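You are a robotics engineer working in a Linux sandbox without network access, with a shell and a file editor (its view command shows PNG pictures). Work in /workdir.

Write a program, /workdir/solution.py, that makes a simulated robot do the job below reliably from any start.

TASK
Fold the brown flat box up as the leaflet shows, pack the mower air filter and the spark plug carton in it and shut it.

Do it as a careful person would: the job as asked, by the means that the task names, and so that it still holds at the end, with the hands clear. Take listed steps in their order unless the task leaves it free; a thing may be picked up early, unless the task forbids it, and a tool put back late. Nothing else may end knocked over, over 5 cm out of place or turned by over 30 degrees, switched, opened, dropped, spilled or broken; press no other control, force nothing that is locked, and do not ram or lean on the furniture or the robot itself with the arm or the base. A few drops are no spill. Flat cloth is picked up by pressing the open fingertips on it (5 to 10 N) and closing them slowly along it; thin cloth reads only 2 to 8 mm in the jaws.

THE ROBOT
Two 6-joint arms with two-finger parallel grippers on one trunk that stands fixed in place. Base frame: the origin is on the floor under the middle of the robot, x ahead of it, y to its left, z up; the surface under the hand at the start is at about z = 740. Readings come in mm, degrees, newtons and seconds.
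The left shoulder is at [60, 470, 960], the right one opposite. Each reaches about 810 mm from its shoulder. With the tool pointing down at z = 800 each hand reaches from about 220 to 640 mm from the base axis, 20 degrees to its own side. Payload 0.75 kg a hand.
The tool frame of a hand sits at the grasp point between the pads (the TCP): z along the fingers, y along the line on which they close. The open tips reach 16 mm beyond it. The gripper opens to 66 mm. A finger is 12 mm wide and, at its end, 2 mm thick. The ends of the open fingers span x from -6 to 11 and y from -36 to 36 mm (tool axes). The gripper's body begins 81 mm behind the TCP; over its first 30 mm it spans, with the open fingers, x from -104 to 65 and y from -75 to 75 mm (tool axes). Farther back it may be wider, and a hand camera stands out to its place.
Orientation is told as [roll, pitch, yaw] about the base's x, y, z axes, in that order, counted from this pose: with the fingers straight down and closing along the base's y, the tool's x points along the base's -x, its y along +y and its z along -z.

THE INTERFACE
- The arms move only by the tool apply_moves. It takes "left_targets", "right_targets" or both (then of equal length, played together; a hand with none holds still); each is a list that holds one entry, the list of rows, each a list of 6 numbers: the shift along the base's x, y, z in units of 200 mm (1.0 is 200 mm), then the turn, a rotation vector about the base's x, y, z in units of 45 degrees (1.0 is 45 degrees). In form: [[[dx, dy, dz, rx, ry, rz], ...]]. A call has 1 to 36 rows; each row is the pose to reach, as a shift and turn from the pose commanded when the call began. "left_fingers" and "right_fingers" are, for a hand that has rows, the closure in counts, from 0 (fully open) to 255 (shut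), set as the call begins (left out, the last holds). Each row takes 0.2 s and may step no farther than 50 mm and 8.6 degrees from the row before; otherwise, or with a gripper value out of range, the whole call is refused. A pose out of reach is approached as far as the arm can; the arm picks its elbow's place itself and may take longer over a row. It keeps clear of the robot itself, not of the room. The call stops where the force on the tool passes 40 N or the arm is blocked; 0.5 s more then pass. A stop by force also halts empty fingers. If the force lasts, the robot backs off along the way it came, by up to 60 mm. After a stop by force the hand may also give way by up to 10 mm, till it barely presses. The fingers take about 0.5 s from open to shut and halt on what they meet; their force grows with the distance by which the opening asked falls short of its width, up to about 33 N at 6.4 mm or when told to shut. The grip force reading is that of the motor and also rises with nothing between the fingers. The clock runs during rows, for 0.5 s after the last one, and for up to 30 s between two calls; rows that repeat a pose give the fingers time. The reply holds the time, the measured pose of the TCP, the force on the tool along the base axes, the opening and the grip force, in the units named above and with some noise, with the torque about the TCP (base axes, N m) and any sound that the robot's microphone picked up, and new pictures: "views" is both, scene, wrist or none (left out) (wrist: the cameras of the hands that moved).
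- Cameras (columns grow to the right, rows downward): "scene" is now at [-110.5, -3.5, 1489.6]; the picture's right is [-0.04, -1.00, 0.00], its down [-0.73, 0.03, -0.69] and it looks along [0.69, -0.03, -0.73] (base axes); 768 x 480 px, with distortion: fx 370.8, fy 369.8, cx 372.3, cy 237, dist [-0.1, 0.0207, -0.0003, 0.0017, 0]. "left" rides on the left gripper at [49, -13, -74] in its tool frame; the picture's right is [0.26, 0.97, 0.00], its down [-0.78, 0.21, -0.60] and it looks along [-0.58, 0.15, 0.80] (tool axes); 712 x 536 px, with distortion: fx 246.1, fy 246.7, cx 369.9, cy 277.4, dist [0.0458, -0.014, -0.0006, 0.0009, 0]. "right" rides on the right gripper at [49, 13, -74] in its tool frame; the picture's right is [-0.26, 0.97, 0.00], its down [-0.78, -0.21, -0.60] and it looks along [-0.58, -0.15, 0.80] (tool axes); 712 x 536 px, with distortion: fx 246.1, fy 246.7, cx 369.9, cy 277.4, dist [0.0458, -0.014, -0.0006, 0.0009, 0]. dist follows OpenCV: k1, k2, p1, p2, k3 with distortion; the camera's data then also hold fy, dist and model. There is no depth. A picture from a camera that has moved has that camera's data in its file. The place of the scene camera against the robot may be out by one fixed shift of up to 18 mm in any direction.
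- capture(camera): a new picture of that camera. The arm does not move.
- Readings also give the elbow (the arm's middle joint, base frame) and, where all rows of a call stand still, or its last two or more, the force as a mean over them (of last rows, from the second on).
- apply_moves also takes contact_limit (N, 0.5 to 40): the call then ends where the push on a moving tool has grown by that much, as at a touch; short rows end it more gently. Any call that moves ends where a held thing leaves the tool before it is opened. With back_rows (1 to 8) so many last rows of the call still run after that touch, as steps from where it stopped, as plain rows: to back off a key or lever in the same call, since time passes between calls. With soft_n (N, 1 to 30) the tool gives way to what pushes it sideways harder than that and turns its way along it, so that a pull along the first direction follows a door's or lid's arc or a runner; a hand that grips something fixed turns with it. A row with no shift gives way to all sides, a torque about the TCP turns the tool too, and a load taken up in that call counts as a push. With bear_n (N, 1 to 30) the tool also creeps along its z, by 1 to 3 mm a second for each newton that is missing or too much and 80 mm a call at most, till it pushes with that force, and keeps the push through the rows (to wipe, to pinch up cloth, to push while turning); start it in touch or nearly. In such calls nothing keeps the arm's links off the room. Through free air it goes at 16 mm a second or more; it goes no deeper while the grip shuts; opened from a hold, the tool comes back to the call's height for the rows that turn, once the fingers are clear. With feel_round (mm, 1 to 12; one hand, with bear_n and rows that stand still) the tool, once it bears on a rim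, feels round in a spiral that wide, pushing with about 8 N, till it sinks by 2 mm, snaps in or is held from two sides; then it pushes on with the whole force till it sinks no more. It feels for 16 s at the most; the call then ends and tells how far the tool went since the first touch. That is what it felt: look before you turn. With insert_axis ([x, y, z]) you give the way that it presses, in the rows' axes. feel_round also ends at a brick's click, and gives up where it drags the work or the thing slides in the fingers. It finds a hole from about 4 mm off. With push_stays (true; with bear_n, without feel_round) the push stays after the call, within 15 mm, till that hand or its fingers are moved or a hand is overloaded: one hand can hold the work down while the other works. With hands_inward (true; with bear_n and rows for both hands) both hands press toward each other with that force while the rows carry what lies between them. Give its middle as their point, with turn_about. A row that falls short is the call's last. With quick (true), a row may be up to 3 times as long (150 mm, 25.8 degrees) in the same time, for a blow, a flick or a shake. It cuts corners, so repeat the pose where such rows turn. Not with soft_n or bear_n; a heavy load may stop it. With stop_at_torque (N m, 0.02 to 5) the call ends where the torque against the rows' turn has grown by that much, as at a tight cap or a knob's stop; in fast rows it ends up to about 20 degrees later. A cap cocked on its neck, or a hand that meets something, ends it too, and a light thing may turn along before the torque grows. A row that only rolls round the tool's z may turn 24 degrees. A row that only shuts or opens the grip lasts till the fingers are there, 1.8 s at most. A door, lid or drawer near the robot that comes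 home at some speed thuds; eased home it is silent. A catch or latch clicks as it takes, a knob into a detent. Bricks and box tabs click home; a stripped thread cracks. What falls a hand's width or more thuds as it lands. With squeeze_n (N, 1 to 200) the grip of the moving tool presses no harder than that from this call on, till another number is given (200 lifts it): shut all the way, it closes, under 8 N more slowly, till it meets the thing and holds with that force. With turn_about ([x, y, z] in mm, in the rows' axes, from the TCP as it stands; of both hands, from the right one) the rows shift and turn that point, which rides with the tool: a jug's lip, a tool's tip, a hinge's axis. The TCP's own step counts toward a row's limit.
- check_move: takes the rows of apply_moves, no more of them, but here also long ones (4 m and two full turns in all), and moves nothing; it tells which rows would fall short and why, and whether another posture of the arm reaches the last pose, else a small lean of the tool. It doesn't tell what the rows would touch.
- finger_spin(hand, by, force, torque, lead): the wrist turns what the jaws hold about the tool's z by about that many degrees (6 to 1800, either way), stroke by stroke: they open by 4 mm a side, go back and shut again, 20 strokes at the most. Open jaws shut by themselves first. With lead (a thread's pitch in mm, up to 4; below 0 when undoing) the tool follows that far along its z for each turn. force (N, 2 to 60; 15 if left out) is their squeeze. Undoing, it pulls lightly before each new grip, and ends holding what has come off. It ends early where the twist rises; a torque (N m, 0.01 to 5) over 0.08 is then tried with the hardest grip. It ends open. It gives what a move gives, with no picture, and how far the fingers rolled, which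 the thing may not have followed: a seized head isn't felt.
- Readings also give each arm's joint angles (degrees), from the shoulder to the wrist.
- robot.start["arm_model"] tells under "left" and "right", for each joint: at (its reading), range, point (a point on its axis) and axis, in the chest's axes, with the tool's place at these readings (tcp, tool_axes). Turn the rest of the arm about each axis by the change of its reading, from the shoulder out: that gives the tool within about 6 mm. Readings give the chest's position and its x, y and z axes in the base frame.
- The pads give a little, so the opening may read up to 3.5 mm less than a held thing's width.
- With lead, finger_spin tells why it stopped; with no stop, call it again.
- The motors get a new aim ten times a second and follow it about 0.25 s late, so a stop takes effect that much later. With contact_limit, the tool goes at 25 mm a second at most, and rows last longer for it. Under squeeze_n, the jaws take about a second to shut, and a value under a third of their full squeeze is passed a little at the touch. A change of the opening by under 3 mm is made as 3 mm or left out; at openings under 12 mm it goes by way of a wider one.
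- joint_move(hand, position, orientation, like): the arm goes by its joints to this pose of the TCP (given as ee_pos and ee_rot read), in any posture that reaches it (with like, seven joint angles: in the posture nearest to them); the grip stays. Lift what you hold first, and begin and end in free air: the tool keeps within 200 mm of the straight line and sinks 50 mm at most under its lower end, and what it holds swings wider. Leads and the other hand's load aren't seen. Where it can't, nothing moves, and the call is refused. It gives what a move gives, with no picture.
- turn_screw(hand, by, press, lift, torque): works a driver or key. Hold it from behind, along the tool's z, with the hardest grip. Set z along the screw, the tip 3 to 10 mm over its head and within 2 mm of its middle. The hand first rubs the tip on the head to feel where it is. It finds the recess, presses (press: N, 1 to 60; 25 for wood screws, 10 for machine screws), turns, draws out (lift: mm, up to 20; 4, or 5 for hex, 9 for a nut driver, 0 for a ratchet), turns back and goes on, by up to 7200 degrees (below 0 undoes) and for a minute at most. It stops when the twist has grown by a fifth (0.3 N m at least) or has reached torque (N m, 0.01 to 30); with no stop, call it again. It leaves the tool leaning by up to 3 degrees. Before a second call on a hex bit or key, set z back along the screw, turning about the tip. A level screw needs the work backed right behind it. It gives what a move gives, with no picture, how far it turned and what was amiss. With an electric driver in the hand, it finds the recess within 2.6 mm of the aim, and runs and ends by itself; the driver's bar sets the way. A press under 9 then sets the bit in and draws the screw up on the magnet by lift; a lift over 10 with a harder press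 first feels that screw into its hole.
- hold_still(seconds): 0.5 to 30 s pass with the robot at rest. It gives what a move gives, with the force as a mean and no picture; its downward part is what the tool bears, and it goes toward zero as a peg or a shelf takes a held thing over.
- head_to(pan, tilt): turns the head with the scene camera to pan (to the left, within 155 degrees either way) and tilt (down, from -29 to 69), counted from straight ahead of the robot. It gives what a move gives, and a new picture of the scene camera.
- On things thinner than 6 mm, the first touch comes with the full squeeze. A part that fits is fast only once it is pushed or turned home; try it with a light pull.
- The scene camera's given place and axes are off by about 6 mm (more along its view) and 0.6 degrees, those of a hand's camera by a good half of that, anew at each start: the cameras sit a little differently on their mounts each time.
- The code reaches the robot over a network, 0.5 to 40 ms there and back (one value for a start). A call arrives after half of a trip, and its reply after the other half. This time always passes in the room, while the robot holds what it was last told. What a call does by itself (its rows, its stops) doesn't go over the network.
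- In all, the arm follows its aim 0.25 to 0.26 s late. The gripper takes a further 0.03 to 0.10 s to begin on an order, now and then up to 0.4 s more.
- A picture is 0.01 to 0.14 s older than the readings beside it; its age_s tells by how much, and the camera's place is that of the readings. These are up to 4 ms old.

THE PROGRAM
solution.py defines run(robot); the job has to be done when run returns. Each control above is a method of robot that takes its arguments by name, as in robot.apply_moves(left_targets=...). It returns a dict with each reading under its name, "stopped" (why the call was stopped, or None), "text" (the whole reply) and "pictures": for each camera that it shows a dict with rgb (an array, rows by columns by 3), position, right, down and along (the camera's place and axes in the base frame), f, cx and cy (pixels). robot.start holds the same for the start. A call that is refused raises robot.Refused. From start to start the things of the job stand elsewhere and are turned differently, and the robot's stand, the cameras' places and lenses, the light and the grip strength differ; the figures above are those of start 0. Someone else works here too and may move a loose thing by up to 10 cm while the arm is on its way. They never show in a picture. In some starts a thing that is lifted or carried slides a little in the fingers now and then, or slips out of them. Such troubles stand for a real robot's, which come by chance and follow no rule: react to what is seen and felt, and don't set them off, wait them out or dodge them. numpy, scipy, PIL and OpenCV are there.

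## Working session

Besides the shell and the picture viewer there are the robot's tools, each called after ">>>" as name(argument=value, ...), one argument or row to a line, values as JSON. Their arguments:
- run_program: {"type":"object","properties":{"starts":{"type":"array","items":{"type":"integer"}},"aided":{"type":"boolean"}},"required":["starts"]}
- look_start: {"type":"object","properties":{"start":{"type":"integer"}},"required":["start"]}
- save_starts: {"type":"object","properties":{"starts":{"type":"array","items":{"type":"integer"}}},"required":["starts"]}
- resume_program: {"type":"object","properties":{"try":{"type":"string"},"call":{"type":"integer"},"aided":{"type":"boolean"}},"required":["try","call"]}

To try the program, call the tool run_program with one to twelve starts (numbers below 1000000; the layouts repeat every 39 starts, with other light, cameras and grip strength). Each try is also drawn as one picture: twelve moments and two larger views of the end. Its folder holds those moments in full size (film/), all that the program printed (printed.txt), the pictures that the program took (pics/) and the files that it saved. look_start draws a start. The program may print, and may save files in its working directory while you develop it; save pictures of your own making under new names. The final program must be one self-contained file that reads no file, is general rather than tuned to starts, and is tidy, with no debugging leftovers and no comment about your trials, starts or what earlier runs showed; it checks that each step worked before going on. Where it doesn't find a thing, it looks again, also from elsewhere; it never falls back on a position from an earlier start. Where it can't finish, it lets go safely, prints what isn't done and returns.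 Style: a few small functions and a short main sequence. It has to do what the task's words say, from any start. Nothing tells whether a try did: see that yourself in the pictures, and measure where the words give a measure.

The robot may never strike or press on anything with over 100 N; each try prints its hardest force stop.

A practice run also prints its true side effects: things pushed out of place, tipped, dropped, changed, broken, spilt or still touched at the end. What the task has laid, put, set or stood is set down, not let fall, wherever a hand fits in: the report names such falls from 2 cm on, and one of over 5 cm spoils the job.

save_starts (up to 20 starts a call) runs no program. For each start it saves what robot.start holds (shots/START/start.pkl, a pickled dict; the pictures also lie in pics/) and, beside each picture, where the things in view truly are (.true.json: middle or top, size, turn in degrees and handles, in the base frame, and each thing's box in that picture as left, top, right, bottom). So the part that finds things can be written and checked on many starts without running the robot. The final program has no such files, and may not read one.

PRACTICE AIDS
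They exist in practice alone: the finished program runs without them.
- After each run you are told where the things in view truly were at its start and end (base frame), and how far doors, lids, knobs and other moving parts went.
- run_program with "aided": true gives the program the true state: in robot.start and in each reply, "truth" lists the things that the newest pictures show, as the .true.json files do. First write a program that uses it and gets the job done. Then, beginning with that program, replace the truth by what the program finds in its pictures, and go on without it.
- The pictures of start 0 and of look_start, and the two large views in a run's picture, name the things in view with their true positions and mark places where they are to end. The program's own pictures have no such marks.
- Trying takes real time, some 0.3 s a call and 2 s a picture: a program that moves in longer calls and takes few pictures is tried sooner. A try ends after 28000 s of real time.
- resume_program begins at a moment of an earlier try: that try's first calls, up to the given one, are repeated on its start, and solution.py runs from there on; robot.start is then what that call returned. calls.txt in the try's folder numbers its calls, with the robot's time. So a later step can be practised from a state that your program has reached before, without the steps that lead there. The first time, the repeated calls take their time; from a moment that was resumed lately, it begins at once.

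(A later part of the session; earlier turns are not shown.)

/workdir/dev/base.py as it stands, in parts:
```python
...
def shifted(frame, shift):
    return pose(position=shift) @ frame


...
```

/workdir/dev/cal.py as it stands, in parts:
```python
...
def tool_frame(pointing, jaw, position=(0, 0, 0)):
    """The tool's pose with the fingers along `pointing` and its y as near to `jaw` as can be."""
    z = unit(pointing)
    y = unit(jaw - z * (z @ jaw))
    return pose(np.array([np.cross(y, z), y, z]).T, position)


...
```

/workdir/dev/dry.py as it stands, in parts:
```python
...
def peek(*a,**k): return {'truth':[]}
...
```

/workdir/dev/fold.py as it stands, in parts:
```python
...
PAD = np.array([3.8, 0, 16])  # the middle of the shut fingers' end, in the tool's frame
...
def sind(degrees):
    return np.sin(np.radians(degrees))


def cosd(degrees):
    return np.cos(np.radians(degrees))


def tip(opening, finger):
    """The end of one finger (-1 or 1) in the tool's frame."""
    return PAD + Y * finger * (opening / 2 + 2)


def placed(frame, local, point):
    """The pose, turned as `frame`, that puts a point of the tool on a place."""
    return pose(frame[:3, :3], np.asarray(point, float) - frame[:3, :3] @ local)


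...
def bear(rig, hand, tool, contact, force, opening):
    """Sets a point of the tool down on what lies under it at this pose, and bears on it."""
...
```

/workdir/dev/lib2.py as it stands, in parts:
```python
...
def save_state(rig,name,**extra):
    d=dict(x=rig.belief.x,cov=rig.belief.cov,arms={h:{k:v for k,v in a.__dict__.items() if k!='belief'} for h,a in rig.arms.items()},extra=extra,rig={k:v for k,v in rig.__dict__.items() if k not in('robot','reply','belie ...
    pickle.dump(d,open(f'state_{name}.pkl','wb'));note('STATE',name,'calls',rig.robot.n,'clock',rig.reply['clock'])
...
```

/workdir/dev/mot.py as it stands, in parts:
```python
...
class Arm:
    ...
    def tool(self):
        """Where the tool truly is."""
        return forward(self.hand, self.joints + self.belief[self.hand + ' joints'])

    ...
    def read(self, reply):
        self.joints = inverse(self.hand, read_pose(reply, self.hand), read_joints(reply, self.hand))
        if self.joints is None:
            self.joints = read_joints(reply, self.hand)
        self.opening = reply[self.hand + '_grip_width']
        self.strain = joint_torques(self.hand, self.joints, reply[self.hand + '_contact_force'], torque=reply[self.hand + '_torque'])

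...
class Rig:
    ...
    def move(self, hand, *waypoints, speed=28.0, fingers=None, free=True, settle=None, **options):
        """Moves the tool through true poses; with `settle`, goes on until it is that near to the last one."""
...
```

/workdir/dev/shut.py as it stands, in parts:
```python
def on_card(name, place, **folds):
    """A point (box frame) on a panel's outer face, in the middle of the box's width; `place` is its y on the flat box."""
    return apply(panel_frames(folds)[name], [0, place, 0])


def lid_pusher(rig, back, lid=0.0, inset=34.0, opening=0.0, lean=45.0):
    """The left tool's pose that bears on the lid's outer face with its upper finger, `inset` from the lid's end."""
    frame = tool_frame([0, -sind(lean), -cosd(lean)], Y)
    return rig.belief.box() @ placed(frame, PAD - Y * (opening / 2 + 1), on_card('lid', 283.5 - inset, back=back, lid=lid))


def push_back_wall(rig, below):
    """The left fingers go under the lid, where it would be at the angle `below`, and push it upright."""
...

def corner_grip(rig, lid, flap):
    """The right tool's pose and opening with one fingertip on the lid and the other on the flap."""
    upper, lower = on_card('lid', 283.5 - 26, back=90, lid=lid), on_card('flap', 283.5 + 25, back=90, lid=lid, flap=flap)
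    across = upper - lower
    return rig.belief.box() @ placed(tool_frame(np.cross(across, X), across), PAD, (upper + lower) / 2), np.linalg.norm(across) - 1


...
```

```bash
cd /workdir && cat dev/vis.py dev/h2.py dev/lib2.py dev/c0.py dev/clear.py dev/dry.py dev/b.sh dev/l.sh dev/v.py dev/e27.py
```

```text
# ---------------------------------------------------------------- seeing

class View:
    """An undistorted picture, with the camera's pose as it was read."""

    def __init__(self, picture):
        self.matrix = np.array([[picture['f'], 0, picture['cx']],
                                [0, picture.get('fy', picture['f']), picture['cy']], [0, 0, 1]])
        rgb, dist = np.ascontiguousarray(picture['rgb']), np.array(picture.get('dist', np.zeros(5)), float)
        self.rgb = cv2.GaussianBlur(cv2.undistort(rgb, self.matrix, dist).astype(np.float32), (0, 0), 0.7)
        axes = np.array([picture['right'], picture['down'], picture['along']], float).T
        self.pose = pose(Rotation.from_matrix(axes).as_matrix(), picture['position'])

    def pixels(self, points):
        """Pixels of points that are given in the camera's frame."""
        image = points @ self.matrix.T
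        return image[..., :2] / np.maximum(image[..., 2:], 1.0)

    def colours(self, pixels):
        pixels = pixels.astype(np.float32)
        return cv2.remap(self.rgb, pixels[..., 0], pixels[..., 1], cv2.INTER_LINEAR)

    def on_level(self, pixels, height, camera=None):
        """Where the rays through these pixels meet a level plane."""
        camera = self.pose if camera is None else camera
        pixels = np.asarray(pixels, float)
        rays = np.concatenate([pixels, np.ones_like(pixels[..., :1])], -1) @ inv(self.matrix).T @ camera[:3, :3].T
        return camera[:3, 3] + rays * ((height - camera[2, 3]) / np.minimum(rays[..., 2:], -1e-3))


def warmth(rgb):
    """Above zero on brown card, below zero on the blue table."""
    return (rgb[..., 0] - rgb[..., 2]) / (rgb.sum(-1) + 30)


def inside(outline, points):
    """Which points lie inside a polygon."""
    a, b = outline, np.roll(outline, -1, 0)
    x, y = points[:, :1], points[:, 1:2]
    crossing = (a[:, 1] > y) != (b[:, 1] > y)
    cut = a[:, 0] + (y - a[:, 1]) * (b[:, 0] - a[:, 0]) / (b[:, 1] - a[:, 1] + 1e-12)
    return (crossing & (x < cut)).sum(1) % 2 == 1


def first_hits(frames, eye, points):
    """For the rays from the eye through the points: the first panel met (-1: none) and how far past the point."""
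    nearest, panel = np.full(len(points), np.inf), np.full(len(points), -1)
    lengths = np.linalg.norm(points - eye, axis=1)
    for index, (name, (_, _, _, outline)) in enumerate(PANELS.items()):
        back = inv(frames[name])
        origin = apply(back, eye)
        rays = apply(back, points) - origin
        for level in (0.0, CARD):
            share = (level - origin[2]) / (rays[:, 2] + 1e-12)
            past = (share - 1) * lengths
            hit = (share > 0) & (past < nearest) & inside(outline, origin[:2] + rays[:, :2] * share[:, None])
            nearest[hit], panel[hit] = past[hit], index
    return panel, nearest


def edge_samples(spacing=5.0):
    """Points along all panels' edges in the flat box: panel index, point, outward normal."""
    owners, points, normals = [], [], []
    for index, (_, _, _, outline) in enumerate(PANELS.values()):
        for a, b in zip(outline, np.roll(outline, -1, 0)):
            count = int(np.linalg.norm(b - a) / spacing)
            along = unit(b - a)
            for share in (np.arange(count) + 0.5) / max(count, 1):
                owners.append(index)
                points.append([*(a + (b - a) * share), CARD / 2])
                normals.append([along[1], -along[0], 0])
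    return np.array(owners), np.array(points), np.array(normals)


EDGE_OWNER, EDGE_POINT, EDGE_NORMAL = edge_samples()
NAMES = list(PANELS)


def carried_by(creases):
    """The panels that move with these creases."""
    moved = list(creases)
    for name, (parent, *_) in PANELS.items():
        if parent in moved and name not in moved:
            moved.append(name)
    return moved


def visible_edges(view, camera, folds):
    """The edge points that a camera (pose in the box's frame) sees: their panel, their place on the flat box,
    their outward direction in the picture, and the panel that lies behind them (-1: none)."""
    frames = panel_frames(folds)
    stack = np.array([frames[name] for name in NAMES])[EDGE_OWNER]
    points = np.einsum('nij,nj->ni', stack[:, :3, :3], EDGE_POINT) + stack[:, :3, 3]
    outward, face = np.einsum('nij,nj->ni', stack[:, :3, :3], EDGE_NORMAL), stack[:, :3, 2]
    eye, back = camera[:3, 3], inv(camera)
    along = np.cross(face, outward)
    across = unit(np.cross(along, points - eye))
    across *= np.sign((across * outward).sum(1, keepdims=True))
    lift = np.sign((across * face).sum(1, keepdims=True)) * CARD / 2
    points = points + face * lift
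    seen = apply(back, points)
    pixels = view.pixels(seen)
    step = view.pixels(apply(back, points + along)) - pixels
    normals = unit(step[:, ::-1] * [1, -1] + 1e-9)
    normals *= np.sign(((view.pixels(apply(back, points + across)) - pixels) * normals).sum(1, keepdims=True))
    margin = across * np.maximum(2.0, 2.5 * seen[:, 2:] / view.matrix[0, 0])
    front, front_past = first_hits(frames, eye, points - margin)
    behind, behind_past = first_hits(frames, eye, points + margin)
    height, width = view.rgb.shape[:2]
    good = ((seen[:, 2] > 25) & (pixels > 3).all(1) & (pixels < [width - 4, height - 4]).all(1)
            & (front == EDGE_OWNER) & (behind != EDGE_OWNER) & (behind_past > -2))
    return EDGE_OWNER[good], (EDGE_POINT + Z * lift)[good], normals[good], behind[good], behind_past[good]


def place_edges(owners, flat, folds):
    frames = panel_frames(folds)
    stack = np.array([frames[name] for name in NAMES])[owners]
    return np.einsum('nij,nj->ni', stack[:, :3, :3], flat) + stack[:, :3, 3]


def find_outline(view, pixels, normals, reach):
    """How far along each normal the card ends and the blue table begins (nan where that is not seen)."""
    offsets = np.arange(-reach - 5, reach + 6.0)
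    rgb = view.colours(pixels[:, None] + normals[:, None] * offsets[:, None])
    warm, light = warmth(rgb), rgb.sum(-1)
    signal = rgb[..., 0] - rgb[..., 2]
    slope = signal[:, 4:-6] - signal[:, 6:-4]
    likely = ((warm[:, 2:-8] > 0.04) & (warm[:, 8:-2] < -0.02) & (light[:, 2:-8] > 110) & (light[:, 10:] > 110))
    score = np.where(likely, slope / (1 + (offsets[5:-5] / reach) ** 2), 0)
    return np.where(score.max(1) > 4, peak(slope, score.argmax(1)) - reach, np.nan)


def outline_score(view, camera, folds):
    """How well a picture shows card just inside, and the table just outside, the outline of a box folded like this."""
    owners, flat, normals, behind, _ = visible_edges(view, camera, folds)
    pixels = view.pixels(apply(inv(camera), place_edges(owners, flat, folds)))
    if not len(pixels):
        return 0.0
    rgb = view.colours(pixels[:, None] + normals[:, None] * np.array([-3.0, 3.0])[:, None])
    card, table = (warmth(rgb) > 0.04) & (rgb.sum(-1) > 70), (warmth(rgb) < -0.02) & (rgb.sum(-1) > 110)
    wrong = table[:, 0] | np.where(behind < 0, card[:, 1], table[:, 1])
    return float((card[:, 0] & table[:, 1] & (behind < 0)).sum() - wrong.sum())


def peak(slope, best):
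    """Sub-pixel place of each row's maximum near the column `best`."""
    rows, best = np.arange(len(best)), np.clip(best, 1, slope.shape[1] - 2)
    low, top, high = slope[rows, best - 1], slope[rows, best], slope[rows, best + 1]
    return best + np.clip(0.5 * (high - low) / np.maximum(2 * top - low - high, 1e-3), -1, 1)


def finger_outline():
    """Points on the open fingertips' outline in the tool's frame, with the outline's direction and outer side."""
    points = []
    for s in (1, -1):
        points += [([x, s * 33, 16], X, Z) for x in np.linspace(0.8, 6.8, 6)]
        for d in np.linspace(4, 28, 9):
            points.append(([-1.2 - 0.18 * d, s * 33, 16 - d], [-0.18, 0, -1], -X))
            points.append(([8.85 + 0.2 * d, s * (34 + 0.42 * d), 16 - d], [0.2, s * 0.42, -1], X + s * Y))
    return np.array(points, float).transpose(1, 0, 2)


def mount_shift(view, mount):
    """How far a hand camera sits from its nominal mount, from where it sees the open fingertips; None if unclear."""
    points, along, outward = finger_outline()

    def pixels(shift, extra=0):
        return view.pixels(apply(inv(mount), points + extra - shift))

    shift = np.zeros(3)
    for reach in (22, 14, 8, 4, 4):
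        start = pixels(shift)
        normals = unit((pixels(shift, along) - start)[:, ::-1] * [1, -1])
        normals *= np.sign(((pixels(shift, outward) - start) * normals).sum(1, keepdims=True))
        light = view.colours(start[:, None] + normals[:, None] * np.arange(-reach - 1, reach + 2.0)[:, None]).sum(-1)
        slope = light[:, 2:] - light[:, :-2]
        best = (slope / (light[:, 1:-1] + 100)).argmax(1)
        target = start + normals * (peak(slope, best) - reach)[:, None]
        fit = least_squares(lambda x: np.r_[((pixels(x) - target) * normals).sum(1), x / 6], shift, loss='soft_l1')
        shift = fit.x
    return shift if np.median(np.abs(fit.fun)) < 1.3 else None


def table_map(view, camera, cell=4.0):
    """The picture as a plan of the table, and the base x, y of each of its cells."""
    grid = np.stack(np.meshgrid(np.arange(60, 800, cell), np.arange(-520, 700, cell), indexing='ij'), -1)
    points = np.concatenate([grid, np.full_like(grid[..., :1], TABLE + CARD)], -1)
    return view.colours(view.pixels(apply(inv(camera), points))), grid


def find_flat_box(view, cell=4.0, half=85):
    """Rough x, y and turn of the flat box in a picture, or None."""
    rgb, grid = table_map(view, view.pose, cell)
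    warm, lit = warmth(rgb), rgb.sum(-1) > 150
    evidence = (lit & (warm > 0.06)).astype(np.float32) - (lit & (warm < -0.03))
    evidence = np.pad(evidence, half)
    best = (-np.inf,)
    for yaw in range(-180, 180, 3):
        shape = np.zeros((2 * half + 1,) * 2, np.uint8)
        for _, _, _, outline in PANELS.values():
            corners = outline @ turn(Z, yaw)[:2, :2].T / cell + half
            cv2.fillPoly(shape, [np.round(corners[:, ::-1]).astype(np.int32)], 1)
        stencil = 2.0 * shape - cv2.dilate(shape, np.ones((7, 7), np.uint8))
        score = cv2.matchTemplate(evidence, stencil.astype(np.float32), cv2.TM_CCORR) / shape.sum()
        if score.max() > best[0]:
            best = (score.max(), *grid[np.unravel_index(score.argmax(), score.shape)], yaw)
    return np.array(best[1:]) if best[0] > 0.45 else None


class Belief:
    """A Kalman filter over what is only roughly known: the joints' zero errors, the cameras' mounts,
    the box's place on the table and the angles of its creases."""

    SPREAD = {'left joints': [1.2] * 3 + [3.0] * 3, 'left mount': [3.0] * 3 + [0.25] * 3,
              'right joints': [1.2] * 3 + [3.0] * 3, 'right mount': [3.0] * 3 + [0.25] * 3,
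              'scene mount': [12.0] * 3 + [0.6] * 3, 'jitter': [0.6] * 3 + [0.15] * 3, 'box': [20.0, 20.0, 4.0],
              **{name: [1e-3] for name in NAMES[1:]}}

    def __init__(self):
        ends = np.cumsum([len(spread) for spread in self.SPREAD.values()])
        self.at = {key: np.arange(end - len(spread), end) for (key, spread), end in zip(self.SPREAD.items(), ends)}
        self.x = np.zeros(ends[-1])
        self.cov = np.diag(np.concatenate(list(self.SPREAD.values())) ** 2)

    def __getitem__(self, key):
        values = self.x[self.at[key]]
        return values[0] if len(values) == 1 else values

    def expect(self, key, value, spread):
        """Replaces what is known about a quantity."""
        at = self.at[key]
        self.x[at] = value
        self.cov[at, :] = self.cov[:, at] = 0
        self.cov[at, at] = np.square(spread)

    def loosen(self, key, spread):
        self.cov[self.at[key], self.at[key]] += np.square(spread)

    def doubt(self, key):
        return np.sqrt(self.cov[self.at[key], self.at[key]])

    def box(self, x=None):
        px, py, yaw = (self.x if x is None else x)[self.at['box']]
        return pose(turn(Z, yaw), [px, py, TABLE])

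    def folds(self, x=None):
        return {name: (self.x if x is None else x)[self.at[name][0]] for name in NAMES[1:]}

    def camera(self, name, view, reply, x=None):
        """The true pose of the camera that took a picture."""
        x = self.x if x is None else x
        error = x[self.at[name + ' mount']] + x[self.at['jitter']] * (name != 'scene')
        error = pose(from_rotvec(error[3:]), error[:3])
        if name == 'scene':
            return view.pose @ error
        tool = read_pose(reply, name)
        joints = inverse(name, tool, read_joints(reply, name))
        return forward(name, joints + x[self.at[name + ' joints']]) @ error @ inv(tool) @ view.pose

    def scan(self, name, view, reply, creases, angles):
        """Tries these angles on the creases, and expects the one that suits the picture best."""
        camera = inv(self.box()) @ self.camera(name, view, reply)
        scores = [outline_score(view, camera, {**self.folds(), **dict.fromkeys(creases, angle)}) for angle in angles]
        scores = np.convolve(np.pad(scores, 1, 'edge'), [0.2, 0.6, 0.2], 'valid')
        note('scan', creases, *[f'{a:.0f}:{s:.0f}' for a, s in zip(angles, scores - scores.max()) if s > -12])
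        for crease in creases:
            self.expect(crease, angles[scores.argmax()], 3.0)

    def update(self, name, view, reply, reaches=(12, 8, 5, 3, 3), skip=()):
        """Fits the box's edges, but for the panels in `skip`, to a picture. Returns how many edge points agree."""
        self.expect('jitter', 0.0, self.SPREAD['jitter'])
        prior, x = inv(self.cov), self.x.copy()
        keys = [key for key in self.at if key.split()[0] not in {'left', 'right', 'scene'} - {name}]
        free = [i for key in keys for i in self.at[key] if self.cov[i, i] > 1e-4]

        def in_box(x):
            return inv(self.box(x)) @ self.camera(name, view, reply, x)

        def predicted(x):
            return view.pixels(apply(inv(in_box(x)), place_edges(owners, flat, self.folds(x))))

        for reach in reaches:
            owners, flat, normals, behind, _ = visible_edges(view, in_box(x), self.folds(x))
            if len(owners) < 10:
                return 0
            pixels = predicted(x)
            offset = np.where((behind < 0) & ~np.isin(owners, [NAMES.index(panel) for panel in skip]), find_outline(view, pixels, normals, reach), np.nan)
            found = ~np.isnan(offset)
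            owners, flat, normals, pixels, offset = owners[found], flat[found], normals[found], pixels[found], offset[found]
            if len(owners) < 10:
                return 0
            slopes = np.zeros((len(owners), len(x)))
            for i in free:
                slopes[:, i] = ((predicted(x + np.eye(len(x))[i] * 0.01) - pixels) * normals).sum(1) / 0.01
            step = np.zeros(len(x))
            for scale in reach / np.array([1.0, 2, 3, 4, 5]):
                error = offset - slopes @ step
                weight = 1 / (1 + (error / scale) ** 2) ** 2 / (scale + 1) ** 2
                information = prior + slopes.T @ (slopes * weight[:, None])
                step = np.linalg.solve(information, slopes.T @ (weight * offset) + prior @ (self.x - x))
            x = x + step
        self.x, self.cov = x, inv(information)
        self.last = (view, in_box(x), int((np.abs(error) < 1).sum()), len(found), float(np.sqrt(np.mean(np.minimum(error ** 2, 4)))))
        return int((np.abs(error) < 1).sum())

def cheat(rig,o,box=True):
    """set crease angles (and rough box pose) from truth (dev)"""
    for t in o['truth']:
        if t['name'][15:] in TN: rig.belief.expect(TN[t['name'][15:]],t['now'],1.0 if abs(t['now'])>2 else 1e-3)
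        if t['name']=='brown flat box' and box: rig.belief.expect('box',[*t['centre'][:2],t['yaw']],[3,3,1])
def cl(rig,hand):
    o=LOG[-1]['reply']
    if 'truth' not in o: return
    cheat(rig,o);n=rig.belief.update(hand,View(o['pictures'][hand]),o,(10,5,3,3))
    LOG[-1]['cheat']=(rig.belief.x.copy(),rig.belief.cov.copy())
    note('  cheat',n,rig.belief['box'])

import pickle,os
np.set_printoptions(precision=1,suppress=True,linewidth=220)
LOG=[];KD=[];SEEN={};BEL={}
def told(rig,hand):
    arm=rig.arms[hand];C=getattr(rig,'C',None)
    if C is None: C=rig.belief.box()
    T=inv(C)@arm.tool();G=inv(C)@arm.goal()
    tips=apply(T,[[0,-arm.opening/2,16],[0,arm.opening/2,16]])
    note(hand[0],'tips',*(tips if arm.opening>1 else tips[:1]),'z',(T[:3,2]*57.3).round(1),'err',(T-G)[:3,3],'P',round(arm.press),'F',(np.array(rig.reply[hand+'_contact_force'])@C[:3,:3]).round(),'w',arm.opening,rig.reply[hand+'_grasp_force'],'t',rig.reply['clock'],rig.reply.get('heard') or '')
TXT=open('log.txt','w')
def note(*a):
    print(*a,file=TXT); TXT.flush()
TN={'right side':'side+','left side':'side-','front wall':'front','wall top':'rim','inner wall':'inner','back wall':'back','lid':'lid','lid flap':'flap',
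 'right front ear':'front ear+','left front ear':'front ear-','right back ear':'back ear+','left back ear':'back ear-','right lid wing':'wing+','left lid wing':'wing-'}
def tru(o):
    f={TN[t['name'][15:]]:t['now'] for t in o.get('truth',[]) if t['name'][15:] in TN}
    b=[t for t in o.get('truth',[]) if t['name']=='brown flat box']
    return (f"{b[0]['centre']} {b[0]['yaw']:.0f} t{b[0]['tilt']} " if b else '')+' '.join(f'{k}={f[k]:.1f}' for k in NAMES if k in f and abs(f[k]-SEEN.get(k,0))>0.3 and not SEEN.update({k:f[k]}))
def keep_look(rig,camera,reply,before,agreed):
    b=rig.belief
    LOG.append(dict(camera=camera,reply=reply,before=before,after=(b.x.copy(),b.cov.copy())))
    note('LOOK',len(LOG)-1,camera,agreed,b.last[3:] if agreed else '',b['box'],' '.join(f'{k}={v:.0f}' for k,v in b.folds().items() if abs(v-BEL.get(k,0))>0.7 and not BEL.update({k:v})),'| TRUE',tru(reply))
def peek(rig,camera='scene',tag=''):
    o={**rig.reply,**rig.robot.capture(camera=camera)};b=rig.belief
    LOG.append(dict(camera=camera,reply=o,before=(b.x.copy(),b.cov.copy()),after=(b.x.copy(),b.cov.copy())))
    note('PEEK',len(LOG)-1,tag,o['clock'],tru(o))
    return o
def dump():
    pickle.dump(LOG,open('log.pkl','wb'));pickle.dump(KD,open('kd.pkl','wb'))
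def save_state(rig,name,**extra):
    d=dict(x=rig.belief.x,cov=rig.belief.cov,arms={h:{k:v for k,v in a.__dict__.items() if k!='belief'} for h,a in rig.arms.items()},extra=extra,rig={k:v for k,v in rig.__dict__.items() if k not in('robot','reply','belief','arms')})
    pickle.dump(d,open(f'state_{name}.pkl','wb'));note('STATE',name,'calls',rig.robot.n,'clock',rig.reply['clock'])
def load_state(rig,path):
    d=pickle.load(open(path,'rb'))
    rig.belief.x,rig.belief.cov=d['x'],d['cov']
    for h,a in rig.arms.items(): a.__dict__.update(d['arms'][h])
    rig.__dict__.update(d['rig'])
    return d['extra']
class Counted:
    def __init__(s,r): s.r=r;s.n=0;s.start=r.start;s.Refused=r.Refused
    def __getattr__(s,k):
        f=getattr(s.r,k)
        def g(*a,**kw):
            s.n+=1;return f(*a,**kw)
        return g
def run(robot):
    import traceback
    rig=Rig(Counted(robot))
    try: main(rig)
    except Exception: note(traceback.format_exc())
    dump()
exec(open('/workdir/dev/dry.py').read().replace("run(Fake());print('dry ok')",""))
exec(open('/workdir/dev/clear.py').read())
from scipy.spatial import cKDTree
PC=panel_cloud(PANELS,inside)
def clr(hand,tool,op,**f):
    F=panel_frames({**rig.belief.folds(),**f});r=[]
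    for pn,p in hand_parts(hand,op).items():
        P=apply(inv(rig.belief.box())@tool,p);t=cKDTree(P)
        d,n=min([(t.query(apply(F[n],PC[n]))[0].min(),n) for n in PC]+[(P[:,2].min(),'table')])
        if d<20: r.append(f'{pn}-{n} {d:.0f}')
    return r
def hh(L,R,ol=0,orr=0):
    return round(cKDTree(apply(L,np.vstack(list(hand_parts('left',ol).values())))).query(apply(R,np.vstack(list(hand_parts('right',orr).values()))))[0].min())
# hand point cloud and clearance to the box's panels (dev only)
import numpy as np
def _box(x,y,z,step=8):
    g=[np.linspace(a,b,max(2,int((b-a)/step)+1)) for a,b in (x,y,z)]
    P=np.stack(np.meshgrid(*g,indexing='ij'),-1).reshape(-1,3)
    m=np.zeros(len(P),bool)
    for i in range(3): m|=(P[:,i]==g[i][0])|(P[:,i]==g[i][-1])
    return P[m]
def hand_parts(hand,opening):
    s=-1 if hand=='left' else 1
    parts={'rail':_box((-28,28),(-75,75),(-111,-81)),'body':_box((-45,35),(-40,40),(-200,-100)),'big':_box((-104,-50),(-23,23),(-160,-95)),'cube':_box((38,65),(s*13-13,s*13+13),(-100,-70))}
    f=[]
    for k in(-1,1):
        for d in np.arange(40,97,6):
            for x in np.linspace(-1.2-.18*d,max(8.85+.2*d,38 if 70<d<86 else 0),4):
                for t in(0,min(22,1+.42*d)): f.append([x,k*(opening/2+t),16-d])
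    parts['finger']=np.array(f)
    return parts
def panel_cloud(PANELS,inside,step=5):
    out={}
    for n,(_,_,_,o) in PANELS.items():
        g=np.stack(np.meshgrid(*[np.arange(o[:,i].min(),o[:,i].max(),step) for i in(0,1)],indexing='ij'),-1).reshape(-1,2)
        e=np.concatenate([np.linspace(a,b,int(np.linalg.norm(a-b)/3)+2) for a,b in zip(o,np.roll(o,-1,0))])
        p=np.vstack([g[inside(o,g)],e]);out[n]=np.c_[p,np.full(len(p),1.5)]
    return out
# dry run of solution.py against an ideal kinematic robot (no pictures): finds exceptions and reach trouble
import sys,os,numpy as np,pickle
os.chdir('/workdir/tmp');src=open('/workdir/solution.py').read();exec(src)
class Fake:
    class Refused(Exception): pass
    def __init__(s): s.start=pickle.load(open('/workdir/shots/4/start.pkl','rb'))
    def __getattr__(s,k): return lambda *a,**kw: {**s.start,'stopped':None,'text':'','truth':[]}
def play(self,courses,fingers=None,free=True,press=0,**o):
    for h,c in courses.items():
        self.arms[h].rows(c,press);self.arms[h].joints=c[-1]
        if fingers and h in fingers: self.arms[h].opening=fingers[h] or min(self.arms[h].opening,45 if 'bear_n' in o else 2)
    return True
Rig.play=play;Rig.look=lambda *a,**k:100
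def raw(rig,hand,motions,fingers=None,**o):
    a=rig.arms[hand];c=a.solve([m@a.tool() for m in motions])
    if c is None: raise Trouble('raw')
    a.joints=a.wanted=c[-1]
def peek(*a,**k): return {'truth':[]}
def probe(*a): return ''
def cl(*a): pass
def watch(rig,hand,creases=(),*a,**k):
    for c in creases: rig.belief.expect(c,rig.belief[c]*2.2+10,1)
def note(*a):
    if 'Traceback' in str(a[0]): print(*a)
run(Fake());print('dry ok')
#!/bin/bash
cd /workdir/dev; cat base.py vis.py mot.py cal.py $(for f in "$@"; do echo $f.py; done) lib2.py > ../solution.py; python3 -c "compile(open('/workdir/solution.py').read(),'s','exec')"
cd /workdir; cut -c1-${2:-230} $(ls -d runs/*|tail -1)/log.txt | tail -n ${1:-60}
# v.py [run] idx...  : pictures of LOG entries with belief overlay (prefix r = raw)
from dbg import *
import glob
a=sys.argv[1:]
run=sorted(glob.glob('runs/*'))[-1]
if a[0].startswith('runs'): run=a.pop(0)
L=pickle.load(open(run+'/log.pkl','rb'))
ims=[]
for k in a:
    e=L[int(k.lstrip('r'))];b=Belief();b.x,b.cov=e['after'];o=e['reply'];c=e['camera'];v=View(o['pictures'][c])
    C=inv(b.box())@b.camera(c,v,o);sc=2 if c=='scene' else 1
    im=cv2.resize(np.clip(v.rgb[...,::-1],0,255).astype(np.uint8),None,fx=sc,fy=sc,interpolation=cv2.INTER_CUBIC) if k[0]=='r' else overlay(v,C,b.folds(),sc)
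    if c=='scene':
        u,w=(v.pixels(apply(inv(C),[0,50,30]))*sc).astype(int);u=np.clip(u-356,0,im.shape[1]-712);w=np.clip(w-300,0,im.shape[0]-536);im=im[w:w+536,u:u+712].copy()
    cv2.putText(im,k,(5,25),0,0.8,(0,0,255),2);ims.append(im)
sheet(ims,cols=int(os.environ.get('C',min(len(ims),3))),sc=float(os.environ.get('S',0.75 if len(ims)>2 else 1)))
def main(rig):
    load_state(rig,'/workdir/runs/052_start4/state_l.pkl')
    for arm in rig.arms.values(): arm.read(rig.robot.start)
    shut_lid(rig)
```

```bash
cd /workdir && python3 - <<'E'
s=open('dev/shut.py').read()
s=s[:s.index('def corner_grip')]+'''def from_front(rig, point, local=PAD, lean=45.0):
    """The right tool's pose, leaning out over the front wall, with one of its points at a point of the box's frame."""
    return rig.belief.box() @ placed(tool_frame([0, sind(lean), -cosd(lean)], Y), local, point)


def shut_lid(rig):
    box = rig.C = rig.belief.box()
    left, right, flap = rig.arms['left'], rig.arms['right'], rig.belief['flap']
    wide = 42.0

    def on_flap(lid, angle):
        return from_front(rig, on_card('flap', 283.5 + 24, back=88, lid=lid, flap=angle), PAD - Y * wide / 2)

    bear(rig, 'right', from_front(rig, [0, -77.5, 53], lean=50), PAD, 22, 0)
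    push_back_wall(rig, 25)
    rig.move('left', *[lid_pusher(rig, 90, lid, 45) for lid in (20, 30, 40, 50, 58)], speed=14, free=False)
    peek(rig)
    rig.move('right', from_front(rig, [0, -80, 72], lean=50), speed=6, free=False)
    peek(rig)
    near = shifted(on_flap(60, flap), box[:3, :3] @ [0, -8, 16])
    rig.move('right', from_front(rig, [0, -125, 125], PAD - Y * wide / 2), near, fingers=wide, settle=1.5)
    peek(rig, 'right')
    rig.move('right', on_flap(60, flap), on_flap(63, flap + 3), speed=5, free=False)
    peek(rig)
    save_state(rig, 'm')
    stop = box @ placed(tool_frame([0, -sind(45), -cosd(45)], Y), PAD, [0, 86, 34])
    rig.move('left', shifted(left.goal(), box[:3, :3] @ [0, 25, 25]), shifted(stop, box[:3, :3] @ [0, 25, 50]), shifted(stop, box[:3, 1] * 12), settle=1.5)
    peek(rig, 'left')
    rig.move('left', stop, speed=4, free=False)
    peek(rig)
    extra = np.zeros(3)
    for lid, angle in ((63, 80), (64, 95), (66, 108), (69, 110), (73, 110), (77, 110), (80, 106)):
        goal = on_flap(lid, angle)
        rig.move('right', shifted(goal, extra), speed=5, free=False)
        yielded = (left.tool() - stop)[:3, 3] @ box[:3, 1]
        extra += 0.8 * ((goal - right.tool())[:3, 3] + box[:3, 1] * yielded)
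        peek(rig, 'right', f'{lid} {angle:.0f} extra {extra} yielded {yielded:.1f}')
    save_state(rig, 'n')
    down = extra * [0, 0, 1] + box[:3, 1] * yielded
    upper = [on_card('lid', 283.5 - 28, back=88, lid=lid) for lid in (80, 82, 87, 92)]
    rig.move('right', shifted(from_front(rig, upper[0], tip(wide, 1), 30), down), speed=6, free=False)
    peek(rig, 'right')
    right.contact = tip(66, 1)
    rig.move('right', shifted(from_front(rig, upper[1], tip(66, 1), 18), down), fingers=66, speed=6, free=False)
    peek(rig, 'right')
    rig.move('right', *[from_front(rig, point, tip(66, 1), 18) for point in upper[2:]], speed=6, press=10)
    peek(rig, 'right')
    rig.move('left', shifted(left.goal(), [0, 40, 50]), free=False)
    rig.move('right', shifted(right.goal(), Z * 45), shifted(right.goal(), [0, -100, 100]), speed=10, free=False)
    peek(rig)
    rig.robot.hold_still(seconds=20)
    peek(rig, 'right')
'''
open('dev/shut.py','w').write(s)
E
dev/b.sh h2 fold front shut e27 && python3 dev/dry.py
```

```text
dry ok
```

>>> resume_program(
  try="runs/052_start4",
  call=575,
  aided=true,
)

```text
start 4: the program ran to its end; ended at 1160 s after 51 calls; force stops 0; side effects: none; picture: runs/053_start4/film.png
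truly, at the start (base frame, mm): brown flat box middle [303.0, 89.0, 741.0], turned 20.0 degrees; mower air filter middle [387.0, -162.0, 750.0], turned -9.0 degrees; brown flat box inside top [302.0, 91.0, 743.0], turned 20.0 degrees; spark plug carton middle [323.0, -303.0, 751.0], turned -81.0 degrees; brown flat box right side middle [412.0, 129.0, 741.0], turned to 0.0 degrees (shut 90.0, open 0.0); brown flat box front wall middle [340.0, -11.0, 741.0], turned to -0.0 degrees (shut 90.0, open 0.0); brown flat box wall top middle [349.0, -37.0, 741.0], turned to -0.0 degrees (shut 90.0, open 0.0); brown flat box right front ear middle [449.0, 28.0, 741.0], turned to -0.0 degrees (shut 90.0, open 0.0); brown flat box back wall middle [266.0, 189.0, 741.0], turned to -0.0 degrees (shut 90.0, open 0.0); brown flat box inner wall middle [359.0, -62.0, 741.0], turned to -0.0 degrees (shut 90.0, open 0.0); brown flat box left side middle [194.0, 49.0, 741.0], turned to 0.0 degrees (shut 90.0, open 0.0); brown flat box right back ear middle [375.0, 228.0, 741.0], turned to 0.0 degrees (shut 90.0, open 0.0); brown flat box left front ear middle [231.0, -52.0, 741.0], turned to -0.0 degrees (shut 90.0, open 0.0); leaflet middle [635.0, 157.0, 873.0], turned -86.0 degrees; brown flat box lid middle [231.0, 284.0, 741.0], turned to -0.0 degrees (shut 90.0, open 0.0); brown flat box right lid wing middle [330.0, 323.0, 741.0], turned to 0.0 degrees (shut 90.0, open 0.0)
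truly, at the end (base frame, mm): brown flat box middle [430.0, 46.0, 741.0], turned 0.0 degrees; mower air filter middle [387.0, -162.0, 750.0], turned -9.0 degrees; brown flat box inside top [430.0, 48.0, 743.0], turned 0.0 degrees; spark plug carton middle [323.0, -303.0, 751.0], turned -81.0 degrees; brown flat box lid middle [430.0, 174.0, 853.0], turned to 32.5 degrees (shut 90.0, open 0.0); brown flat box right lid wing middle [513.0, 156.0, 859.0], turned to 101.3 degrees (shut 90.0, open 0.0); brown flat box back wall middle [430.0, 144.0, 760.0], turned to 47.5 degrees (shut 90.0, open 0.0); brown flat box left lid wing middle [343.0, 157.0, 860.0], turned to 89.3 degrees (shut 90.0, open 0.0); brown flat box lid flap middle [430.0, 201.0, 943.0], turned to -33.0 degrees (shut 90.0, open 0.0); brown flat box right back ear middle [494.0, 124.0, 766.0], turned to 89.1 degrees (shut 90.0, open 0.0); brown flat box left back ear middle [366.0, 125.0, 766.0], turned to 89.3 degrees (shut 90.0, open 0.0); brown flat box wall top middle [429.0, -32.0, 790.0], turned to 92.7 degrees (shut 90.0, open 0.0); brown flat box front wall middle [429.0, -36.0, 766.0], turned to 89.4 degrees (shut 90.0, open 0.0); brown flat box inner wall middle [429.0, -29.0, 766.0], turned to 86.4 degrees (shut 90.0, open 0.0); brown flat box right side middle [521.0, 46.0, 766.0], turned to 89.6 degrees (shut 90.0, open 0.0); brown flat box left side middle [338.0, 47.0, 766.0], turned to 89.6 degrees (shut 90.0, open 0.0)
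truly, parts that move: brown flat box right side turns from 90 (shut) to 0 (open) degrees: 0 at the start, 0 to 89.6 on the way, 89.6 at the end; brown flat box front wall turns from 90 (shut) to 0 (open) degrees: -0 at the start, -0 to 90.7 on the way, 89.4 at the end; brown flat box wall top turns from 90 (shut) to 0 (open) degrees: -0 at the start, -0 to 92.7 on the way, 92.7 at the end; brown flat box right front ear turns from 90 (shut) to 0 (open) degrees: -0 at the start, -0 to -0 on the way, -0 at the end; brown flat box back wall turns from 90 (shut) to 0 (open) degrees: -0 at the start, -0.2 to 90.5 on the way, 47.5 at the end; brown flat box inner wall turns from 90 (shut) to 0 (open) degrees: -0 at the start, -0 to 97.6 on the way, 86.4 at the end; brown flat box left side turns from 90 (shut) to 0 (open) degrees: 0 at the start, 0 to 89.6 on the way, 89.6 at the end; brown flat box right back ear turns from 90 (shut) to 0 (open) degrees: 0 at the start, 0 to 90.1 on the way, 89.1 at the end
```

```bash
cd /workdir && dev/l.sh 70 210; python3 dev/v.py r0 r1 r2 r3 r4 r5 r6 r9 r12
```

```text
r tips [  6.9 -79.3  82.9] z [  1.3  44.7 -35.8] err [ 2.8 -2.1 -0.4] P 0 F [ 2. -0.  3.] w 0.0 23.5 t 1084.0 
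r tips [  2.6 -77.5  58.1] z [ -0.2  43.9 -36.8] err [-1.2  0.  -1. ] P 0 F [-5. -4.  2.] w 0.0 23.6 t 1087.4 
r tips [  3.  -77.3  53.9] z [ -0.2  43.9 -36.8] err [-0.8  0.2  0.9] P 0 F [-3. -3.  2.] w 0.0 23.5 t 1088.7 
r tips [  3.  -77.3  51.7] z [  0.1  44.  -36.7] err [-0.9  0.2 -1.3] P 22 F [ 4.  4. 16.] w 0.0 22.8 t 1090.4 
l tips [  3.1 287.3  71.8] [  3.1 291.5  67.6] z [ -0.  -40.6 -40.4] err [-0.7 -0.6 -0.8] P 0 F [2. 1. 3.] w 5.9 0.1 t 1093.3 
l tips [  3.3 234.9  70.7] z [  0.  -40.4 -40.6] err [-0.5 -0.2  0.3] P 0 F [ 5.  0. -4.] w 0.0 6.1 t 1095.3 
l tips [  1.5  57.9 163.5] z [ -0.3 -40.1 -40.9] err [-2.2  1.7 -2.5] P 0 F [-6.  4.  1.] w 0.0 6.0 t 1099.6 
l tips [  2.   -6.7 105.7] z [ -0.1 -40.1 -40.9] err [-1.7  1.8 -2.5] P 0 F [-6.  5.  2.] w 0.0 6.1 t 1102.1 
PEEK 0  1102.1 [428.0, 69.0, 743.0] 0 t1 front=89.4 rim=89.2 inner=89.9 back=90.5 lid=57.7 flap=60.1 side+=89.1 back ear+=90.1 wing+=101.4 side-=89.1 wing-=89.3
r tips [  4.  -79.9  70.7] z [ -0.1  43.7 -37. ] err [ 0.2  0.1 -1.3] P 0 F [ 3.  4. -5.] w 0.0 22.9 t 1103.9 
PEEK 1  1103.9 [428.0, 60.0, 741.0] 0 t0 lid=55.2
r tips [  4.4 -75.  138.5] [  4.3 -45.9 167.7] z [  0.1  40.6 -40.4] err [0.5 1.1 0.7] P 0 F [5. 0. 2.] w 41.2 0.0 t 1109.9 
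PEEK 2  1109.9 [432.0, 59.0, 741.0] 1 t0 back=89.3 lid=54.9 flap=-78.1 back ear+=89.5 front ear-=89.6
r tips [  4.1 -71.5 114.1] [  4.  -42.4 143.3] z [  0.   40.6 -40.4] err [ 0.2 -0.5  1.4] P 0 F [ 0. -5.  4.] w 41.2 0.0 t 1112.0 
PEEK 3  1112.0 [431.0, 71.0, 741.0] 1 t0 back=83.6 lid=66.4 flap=-82.2 back ear+=89.1
STATE m calls 21 clock 1112.0
l tips [ 3.8 97.5 33.9] z [ -0.  -40.6 -40.4] err [ 0.  -0.5 -0.1] P 0 F [-6.  2.  3.] w 0.0 6.0 t 1115.9 
PEEK 4  1115.9 [429.0, 55.0, 741.0] 0 t0 back=49.6 lid=34.6 flap=-33.0
l tips [ 3.9 86.8 34.1] z [ -0.  -40.7 -40.4] err [0.1 0.8 0.1] P 0 F [-5.  3.  2.] w 0.0 5.7 t 1117.4 
PEEK 5  1117.4 [429.0, 47.0, 741.0] 0 t0 back=50.7 lid=34.3 back ear-=89.3
r tips [ -0.6 -64.  106.5] [ -0.5 -34.6 135.9] z [ -0.3  40.5 -40.5] err [-4.3  2.7 -0.6] P 0 F [-5. -6.  2.] w 41.6 0.0 t 1118.8 
PEEK 6 63 80 extra [ 3.4 -1.7  0.4] yielded 0.6 1118.8 [429.0, 46.0, 741.0] 0 t0 
r tips [  1.2 -62.1 100.6] [  1.2 -32.7 130. ] z [ -0.5  40.5 -40.5] err [-5.9  2.1 -0.8] P 0 F [-6. -6.  1.] w 41.6 0.0 t 1120.1 
PEEK 7 64 95 extra [ 5.4 -1.9  0.8] yielded 0.2 1120.1 [429.0, 46.0, 742.0] 0 t0 
r tips [  3.6 -58.7  94.5] [  3.6 -29.2 123.9] z [ -0.3  40.4 -40.6] err [-5.5  2.3 -0.3] P 0 F [-6. -5.  2.] w 41.6 0.0 t 1121.5 
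PEEK 8 66 108 extra [ 5.5 -2.2  0.4] yielded -0.0 1121.5 [429.0, 46.0, 742.0] 0 t0 
r tips [  3.1 -59.3  88. ] [  2.8 -30.  117.4] z [ -0.6  40.6 -40.4] err [-6.2  3.1  1. ] P 0 F [1. 1. 2.] w 41.6 0.1 t 1122.8 
PEEK 9 69 110 extra [ 6.  -3.  -0.7] yielded -0.1 1122.8 [429.0, 46.0, 742.0] 0 t0 
r tips [  7.2 -63.7  76.7] [  7.2 -34.2 106. ] z [ -0.   40.4 -40.7] err [-2.6  1.8  1. ] P 0 F [1. 0. 4.] w 41.6 0.0 t 1124.3 
PEEK 10 73 110 extra [ 3.3 -2.3 -1. ] yielded -0.3 1124.3 [429.0, 46.0, 742.0] 0 t0 
r tips [  4.6 -63.9  65.6] [  4.4 -34.6  95.1] z [  0.1  40.6 -40.4] err [-2.6  2.2  0.4] P 0 F [1. 1. 2.] w 41.6 0.1 t 1125.9 
PEEK 11 77 110 extra [ 2.8 -2.5 -0.6] yielded -0.4 1125.9 [429.0, 46.0, 742.0] 0 t0 
r tips [  2.1 -66.5  57.5] [  2.  -37.   86.8] z [ -0.1  40.3 -40.7] err [-4.5  2.3 -0.4] P 0 F [1. 1. 2.] w 41.6 0.1 t 1127.2 
PEEK 12 80 106 extra [ 4.1 -2.8  0.2] yielded -0.5 1127.2 [429.0, 46.0, 742.0] 0 t0 
STATE n calls 40 clock 1127.2
r tips [ -0.6 -74.3  56.7] [ -0.8 -38.3  77.5] z [ -0.1  28.7 -49.6] err [-4.5  2.9  0.5] P 0 F [-6. -7.  1.] w 41.6 0.2 t 1129.4 
PEEK 13  1129.4 [429.0, 46.0, 741.0] 0 t0 
r tips [   0.1 -101.9   53. ] [ -0.5 -39.2  73.8] z [ -0.1  18.1 -54.4] err [-4.   2.8  0.3] P 0 F [-8. -8.  1.] w 66.1 0.0 t 1131.3 
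PEEK 14  1131.3 [429.0, 46.0, 741.0] 0 t0 
r tips [   0.3 -100.7   51.1] [ -0.2 -38.4  72.7] z [  0.5  18.7 -54.1] err [-3.9  5.2 20.6] P 10 F [-2. -4. 31.] w 65.9 0.1 t 1133.0 
PEEK 15  1133.0 [429.0, 46.0, 741.0] 0 t0 front=90.7 rim=90.7 inner=88.5 back=51.2 lid=33.8 side+=89.4 side-=89.4
l tips [  5.2 126.2  83.6] z [ -0.1 -40.5 -40.6] err [ 1.4  0.2 -0.4] P 0 F [ 6. -2. -4.] w 0.0 5.7 t 1135.0 
r tips [   0.9 -202.9  130.5] [   0.5 -140.1  151.1] z [  0.1  17.9 -54.4] err [-3.1  3.5 -0.3] P 0 F [ 7.  6. -2.] w 66.1 0.0 t 1139.3 
PEEK 16  1139.3 [430.0, 46.0, 741.0] 0 t0 front=89.4 rim=92.7 inner=86.4 back=47.5 lid=32.5
PEEK 17  1139.3 [430.0, 46.0, 741.0] 0 t0 
```

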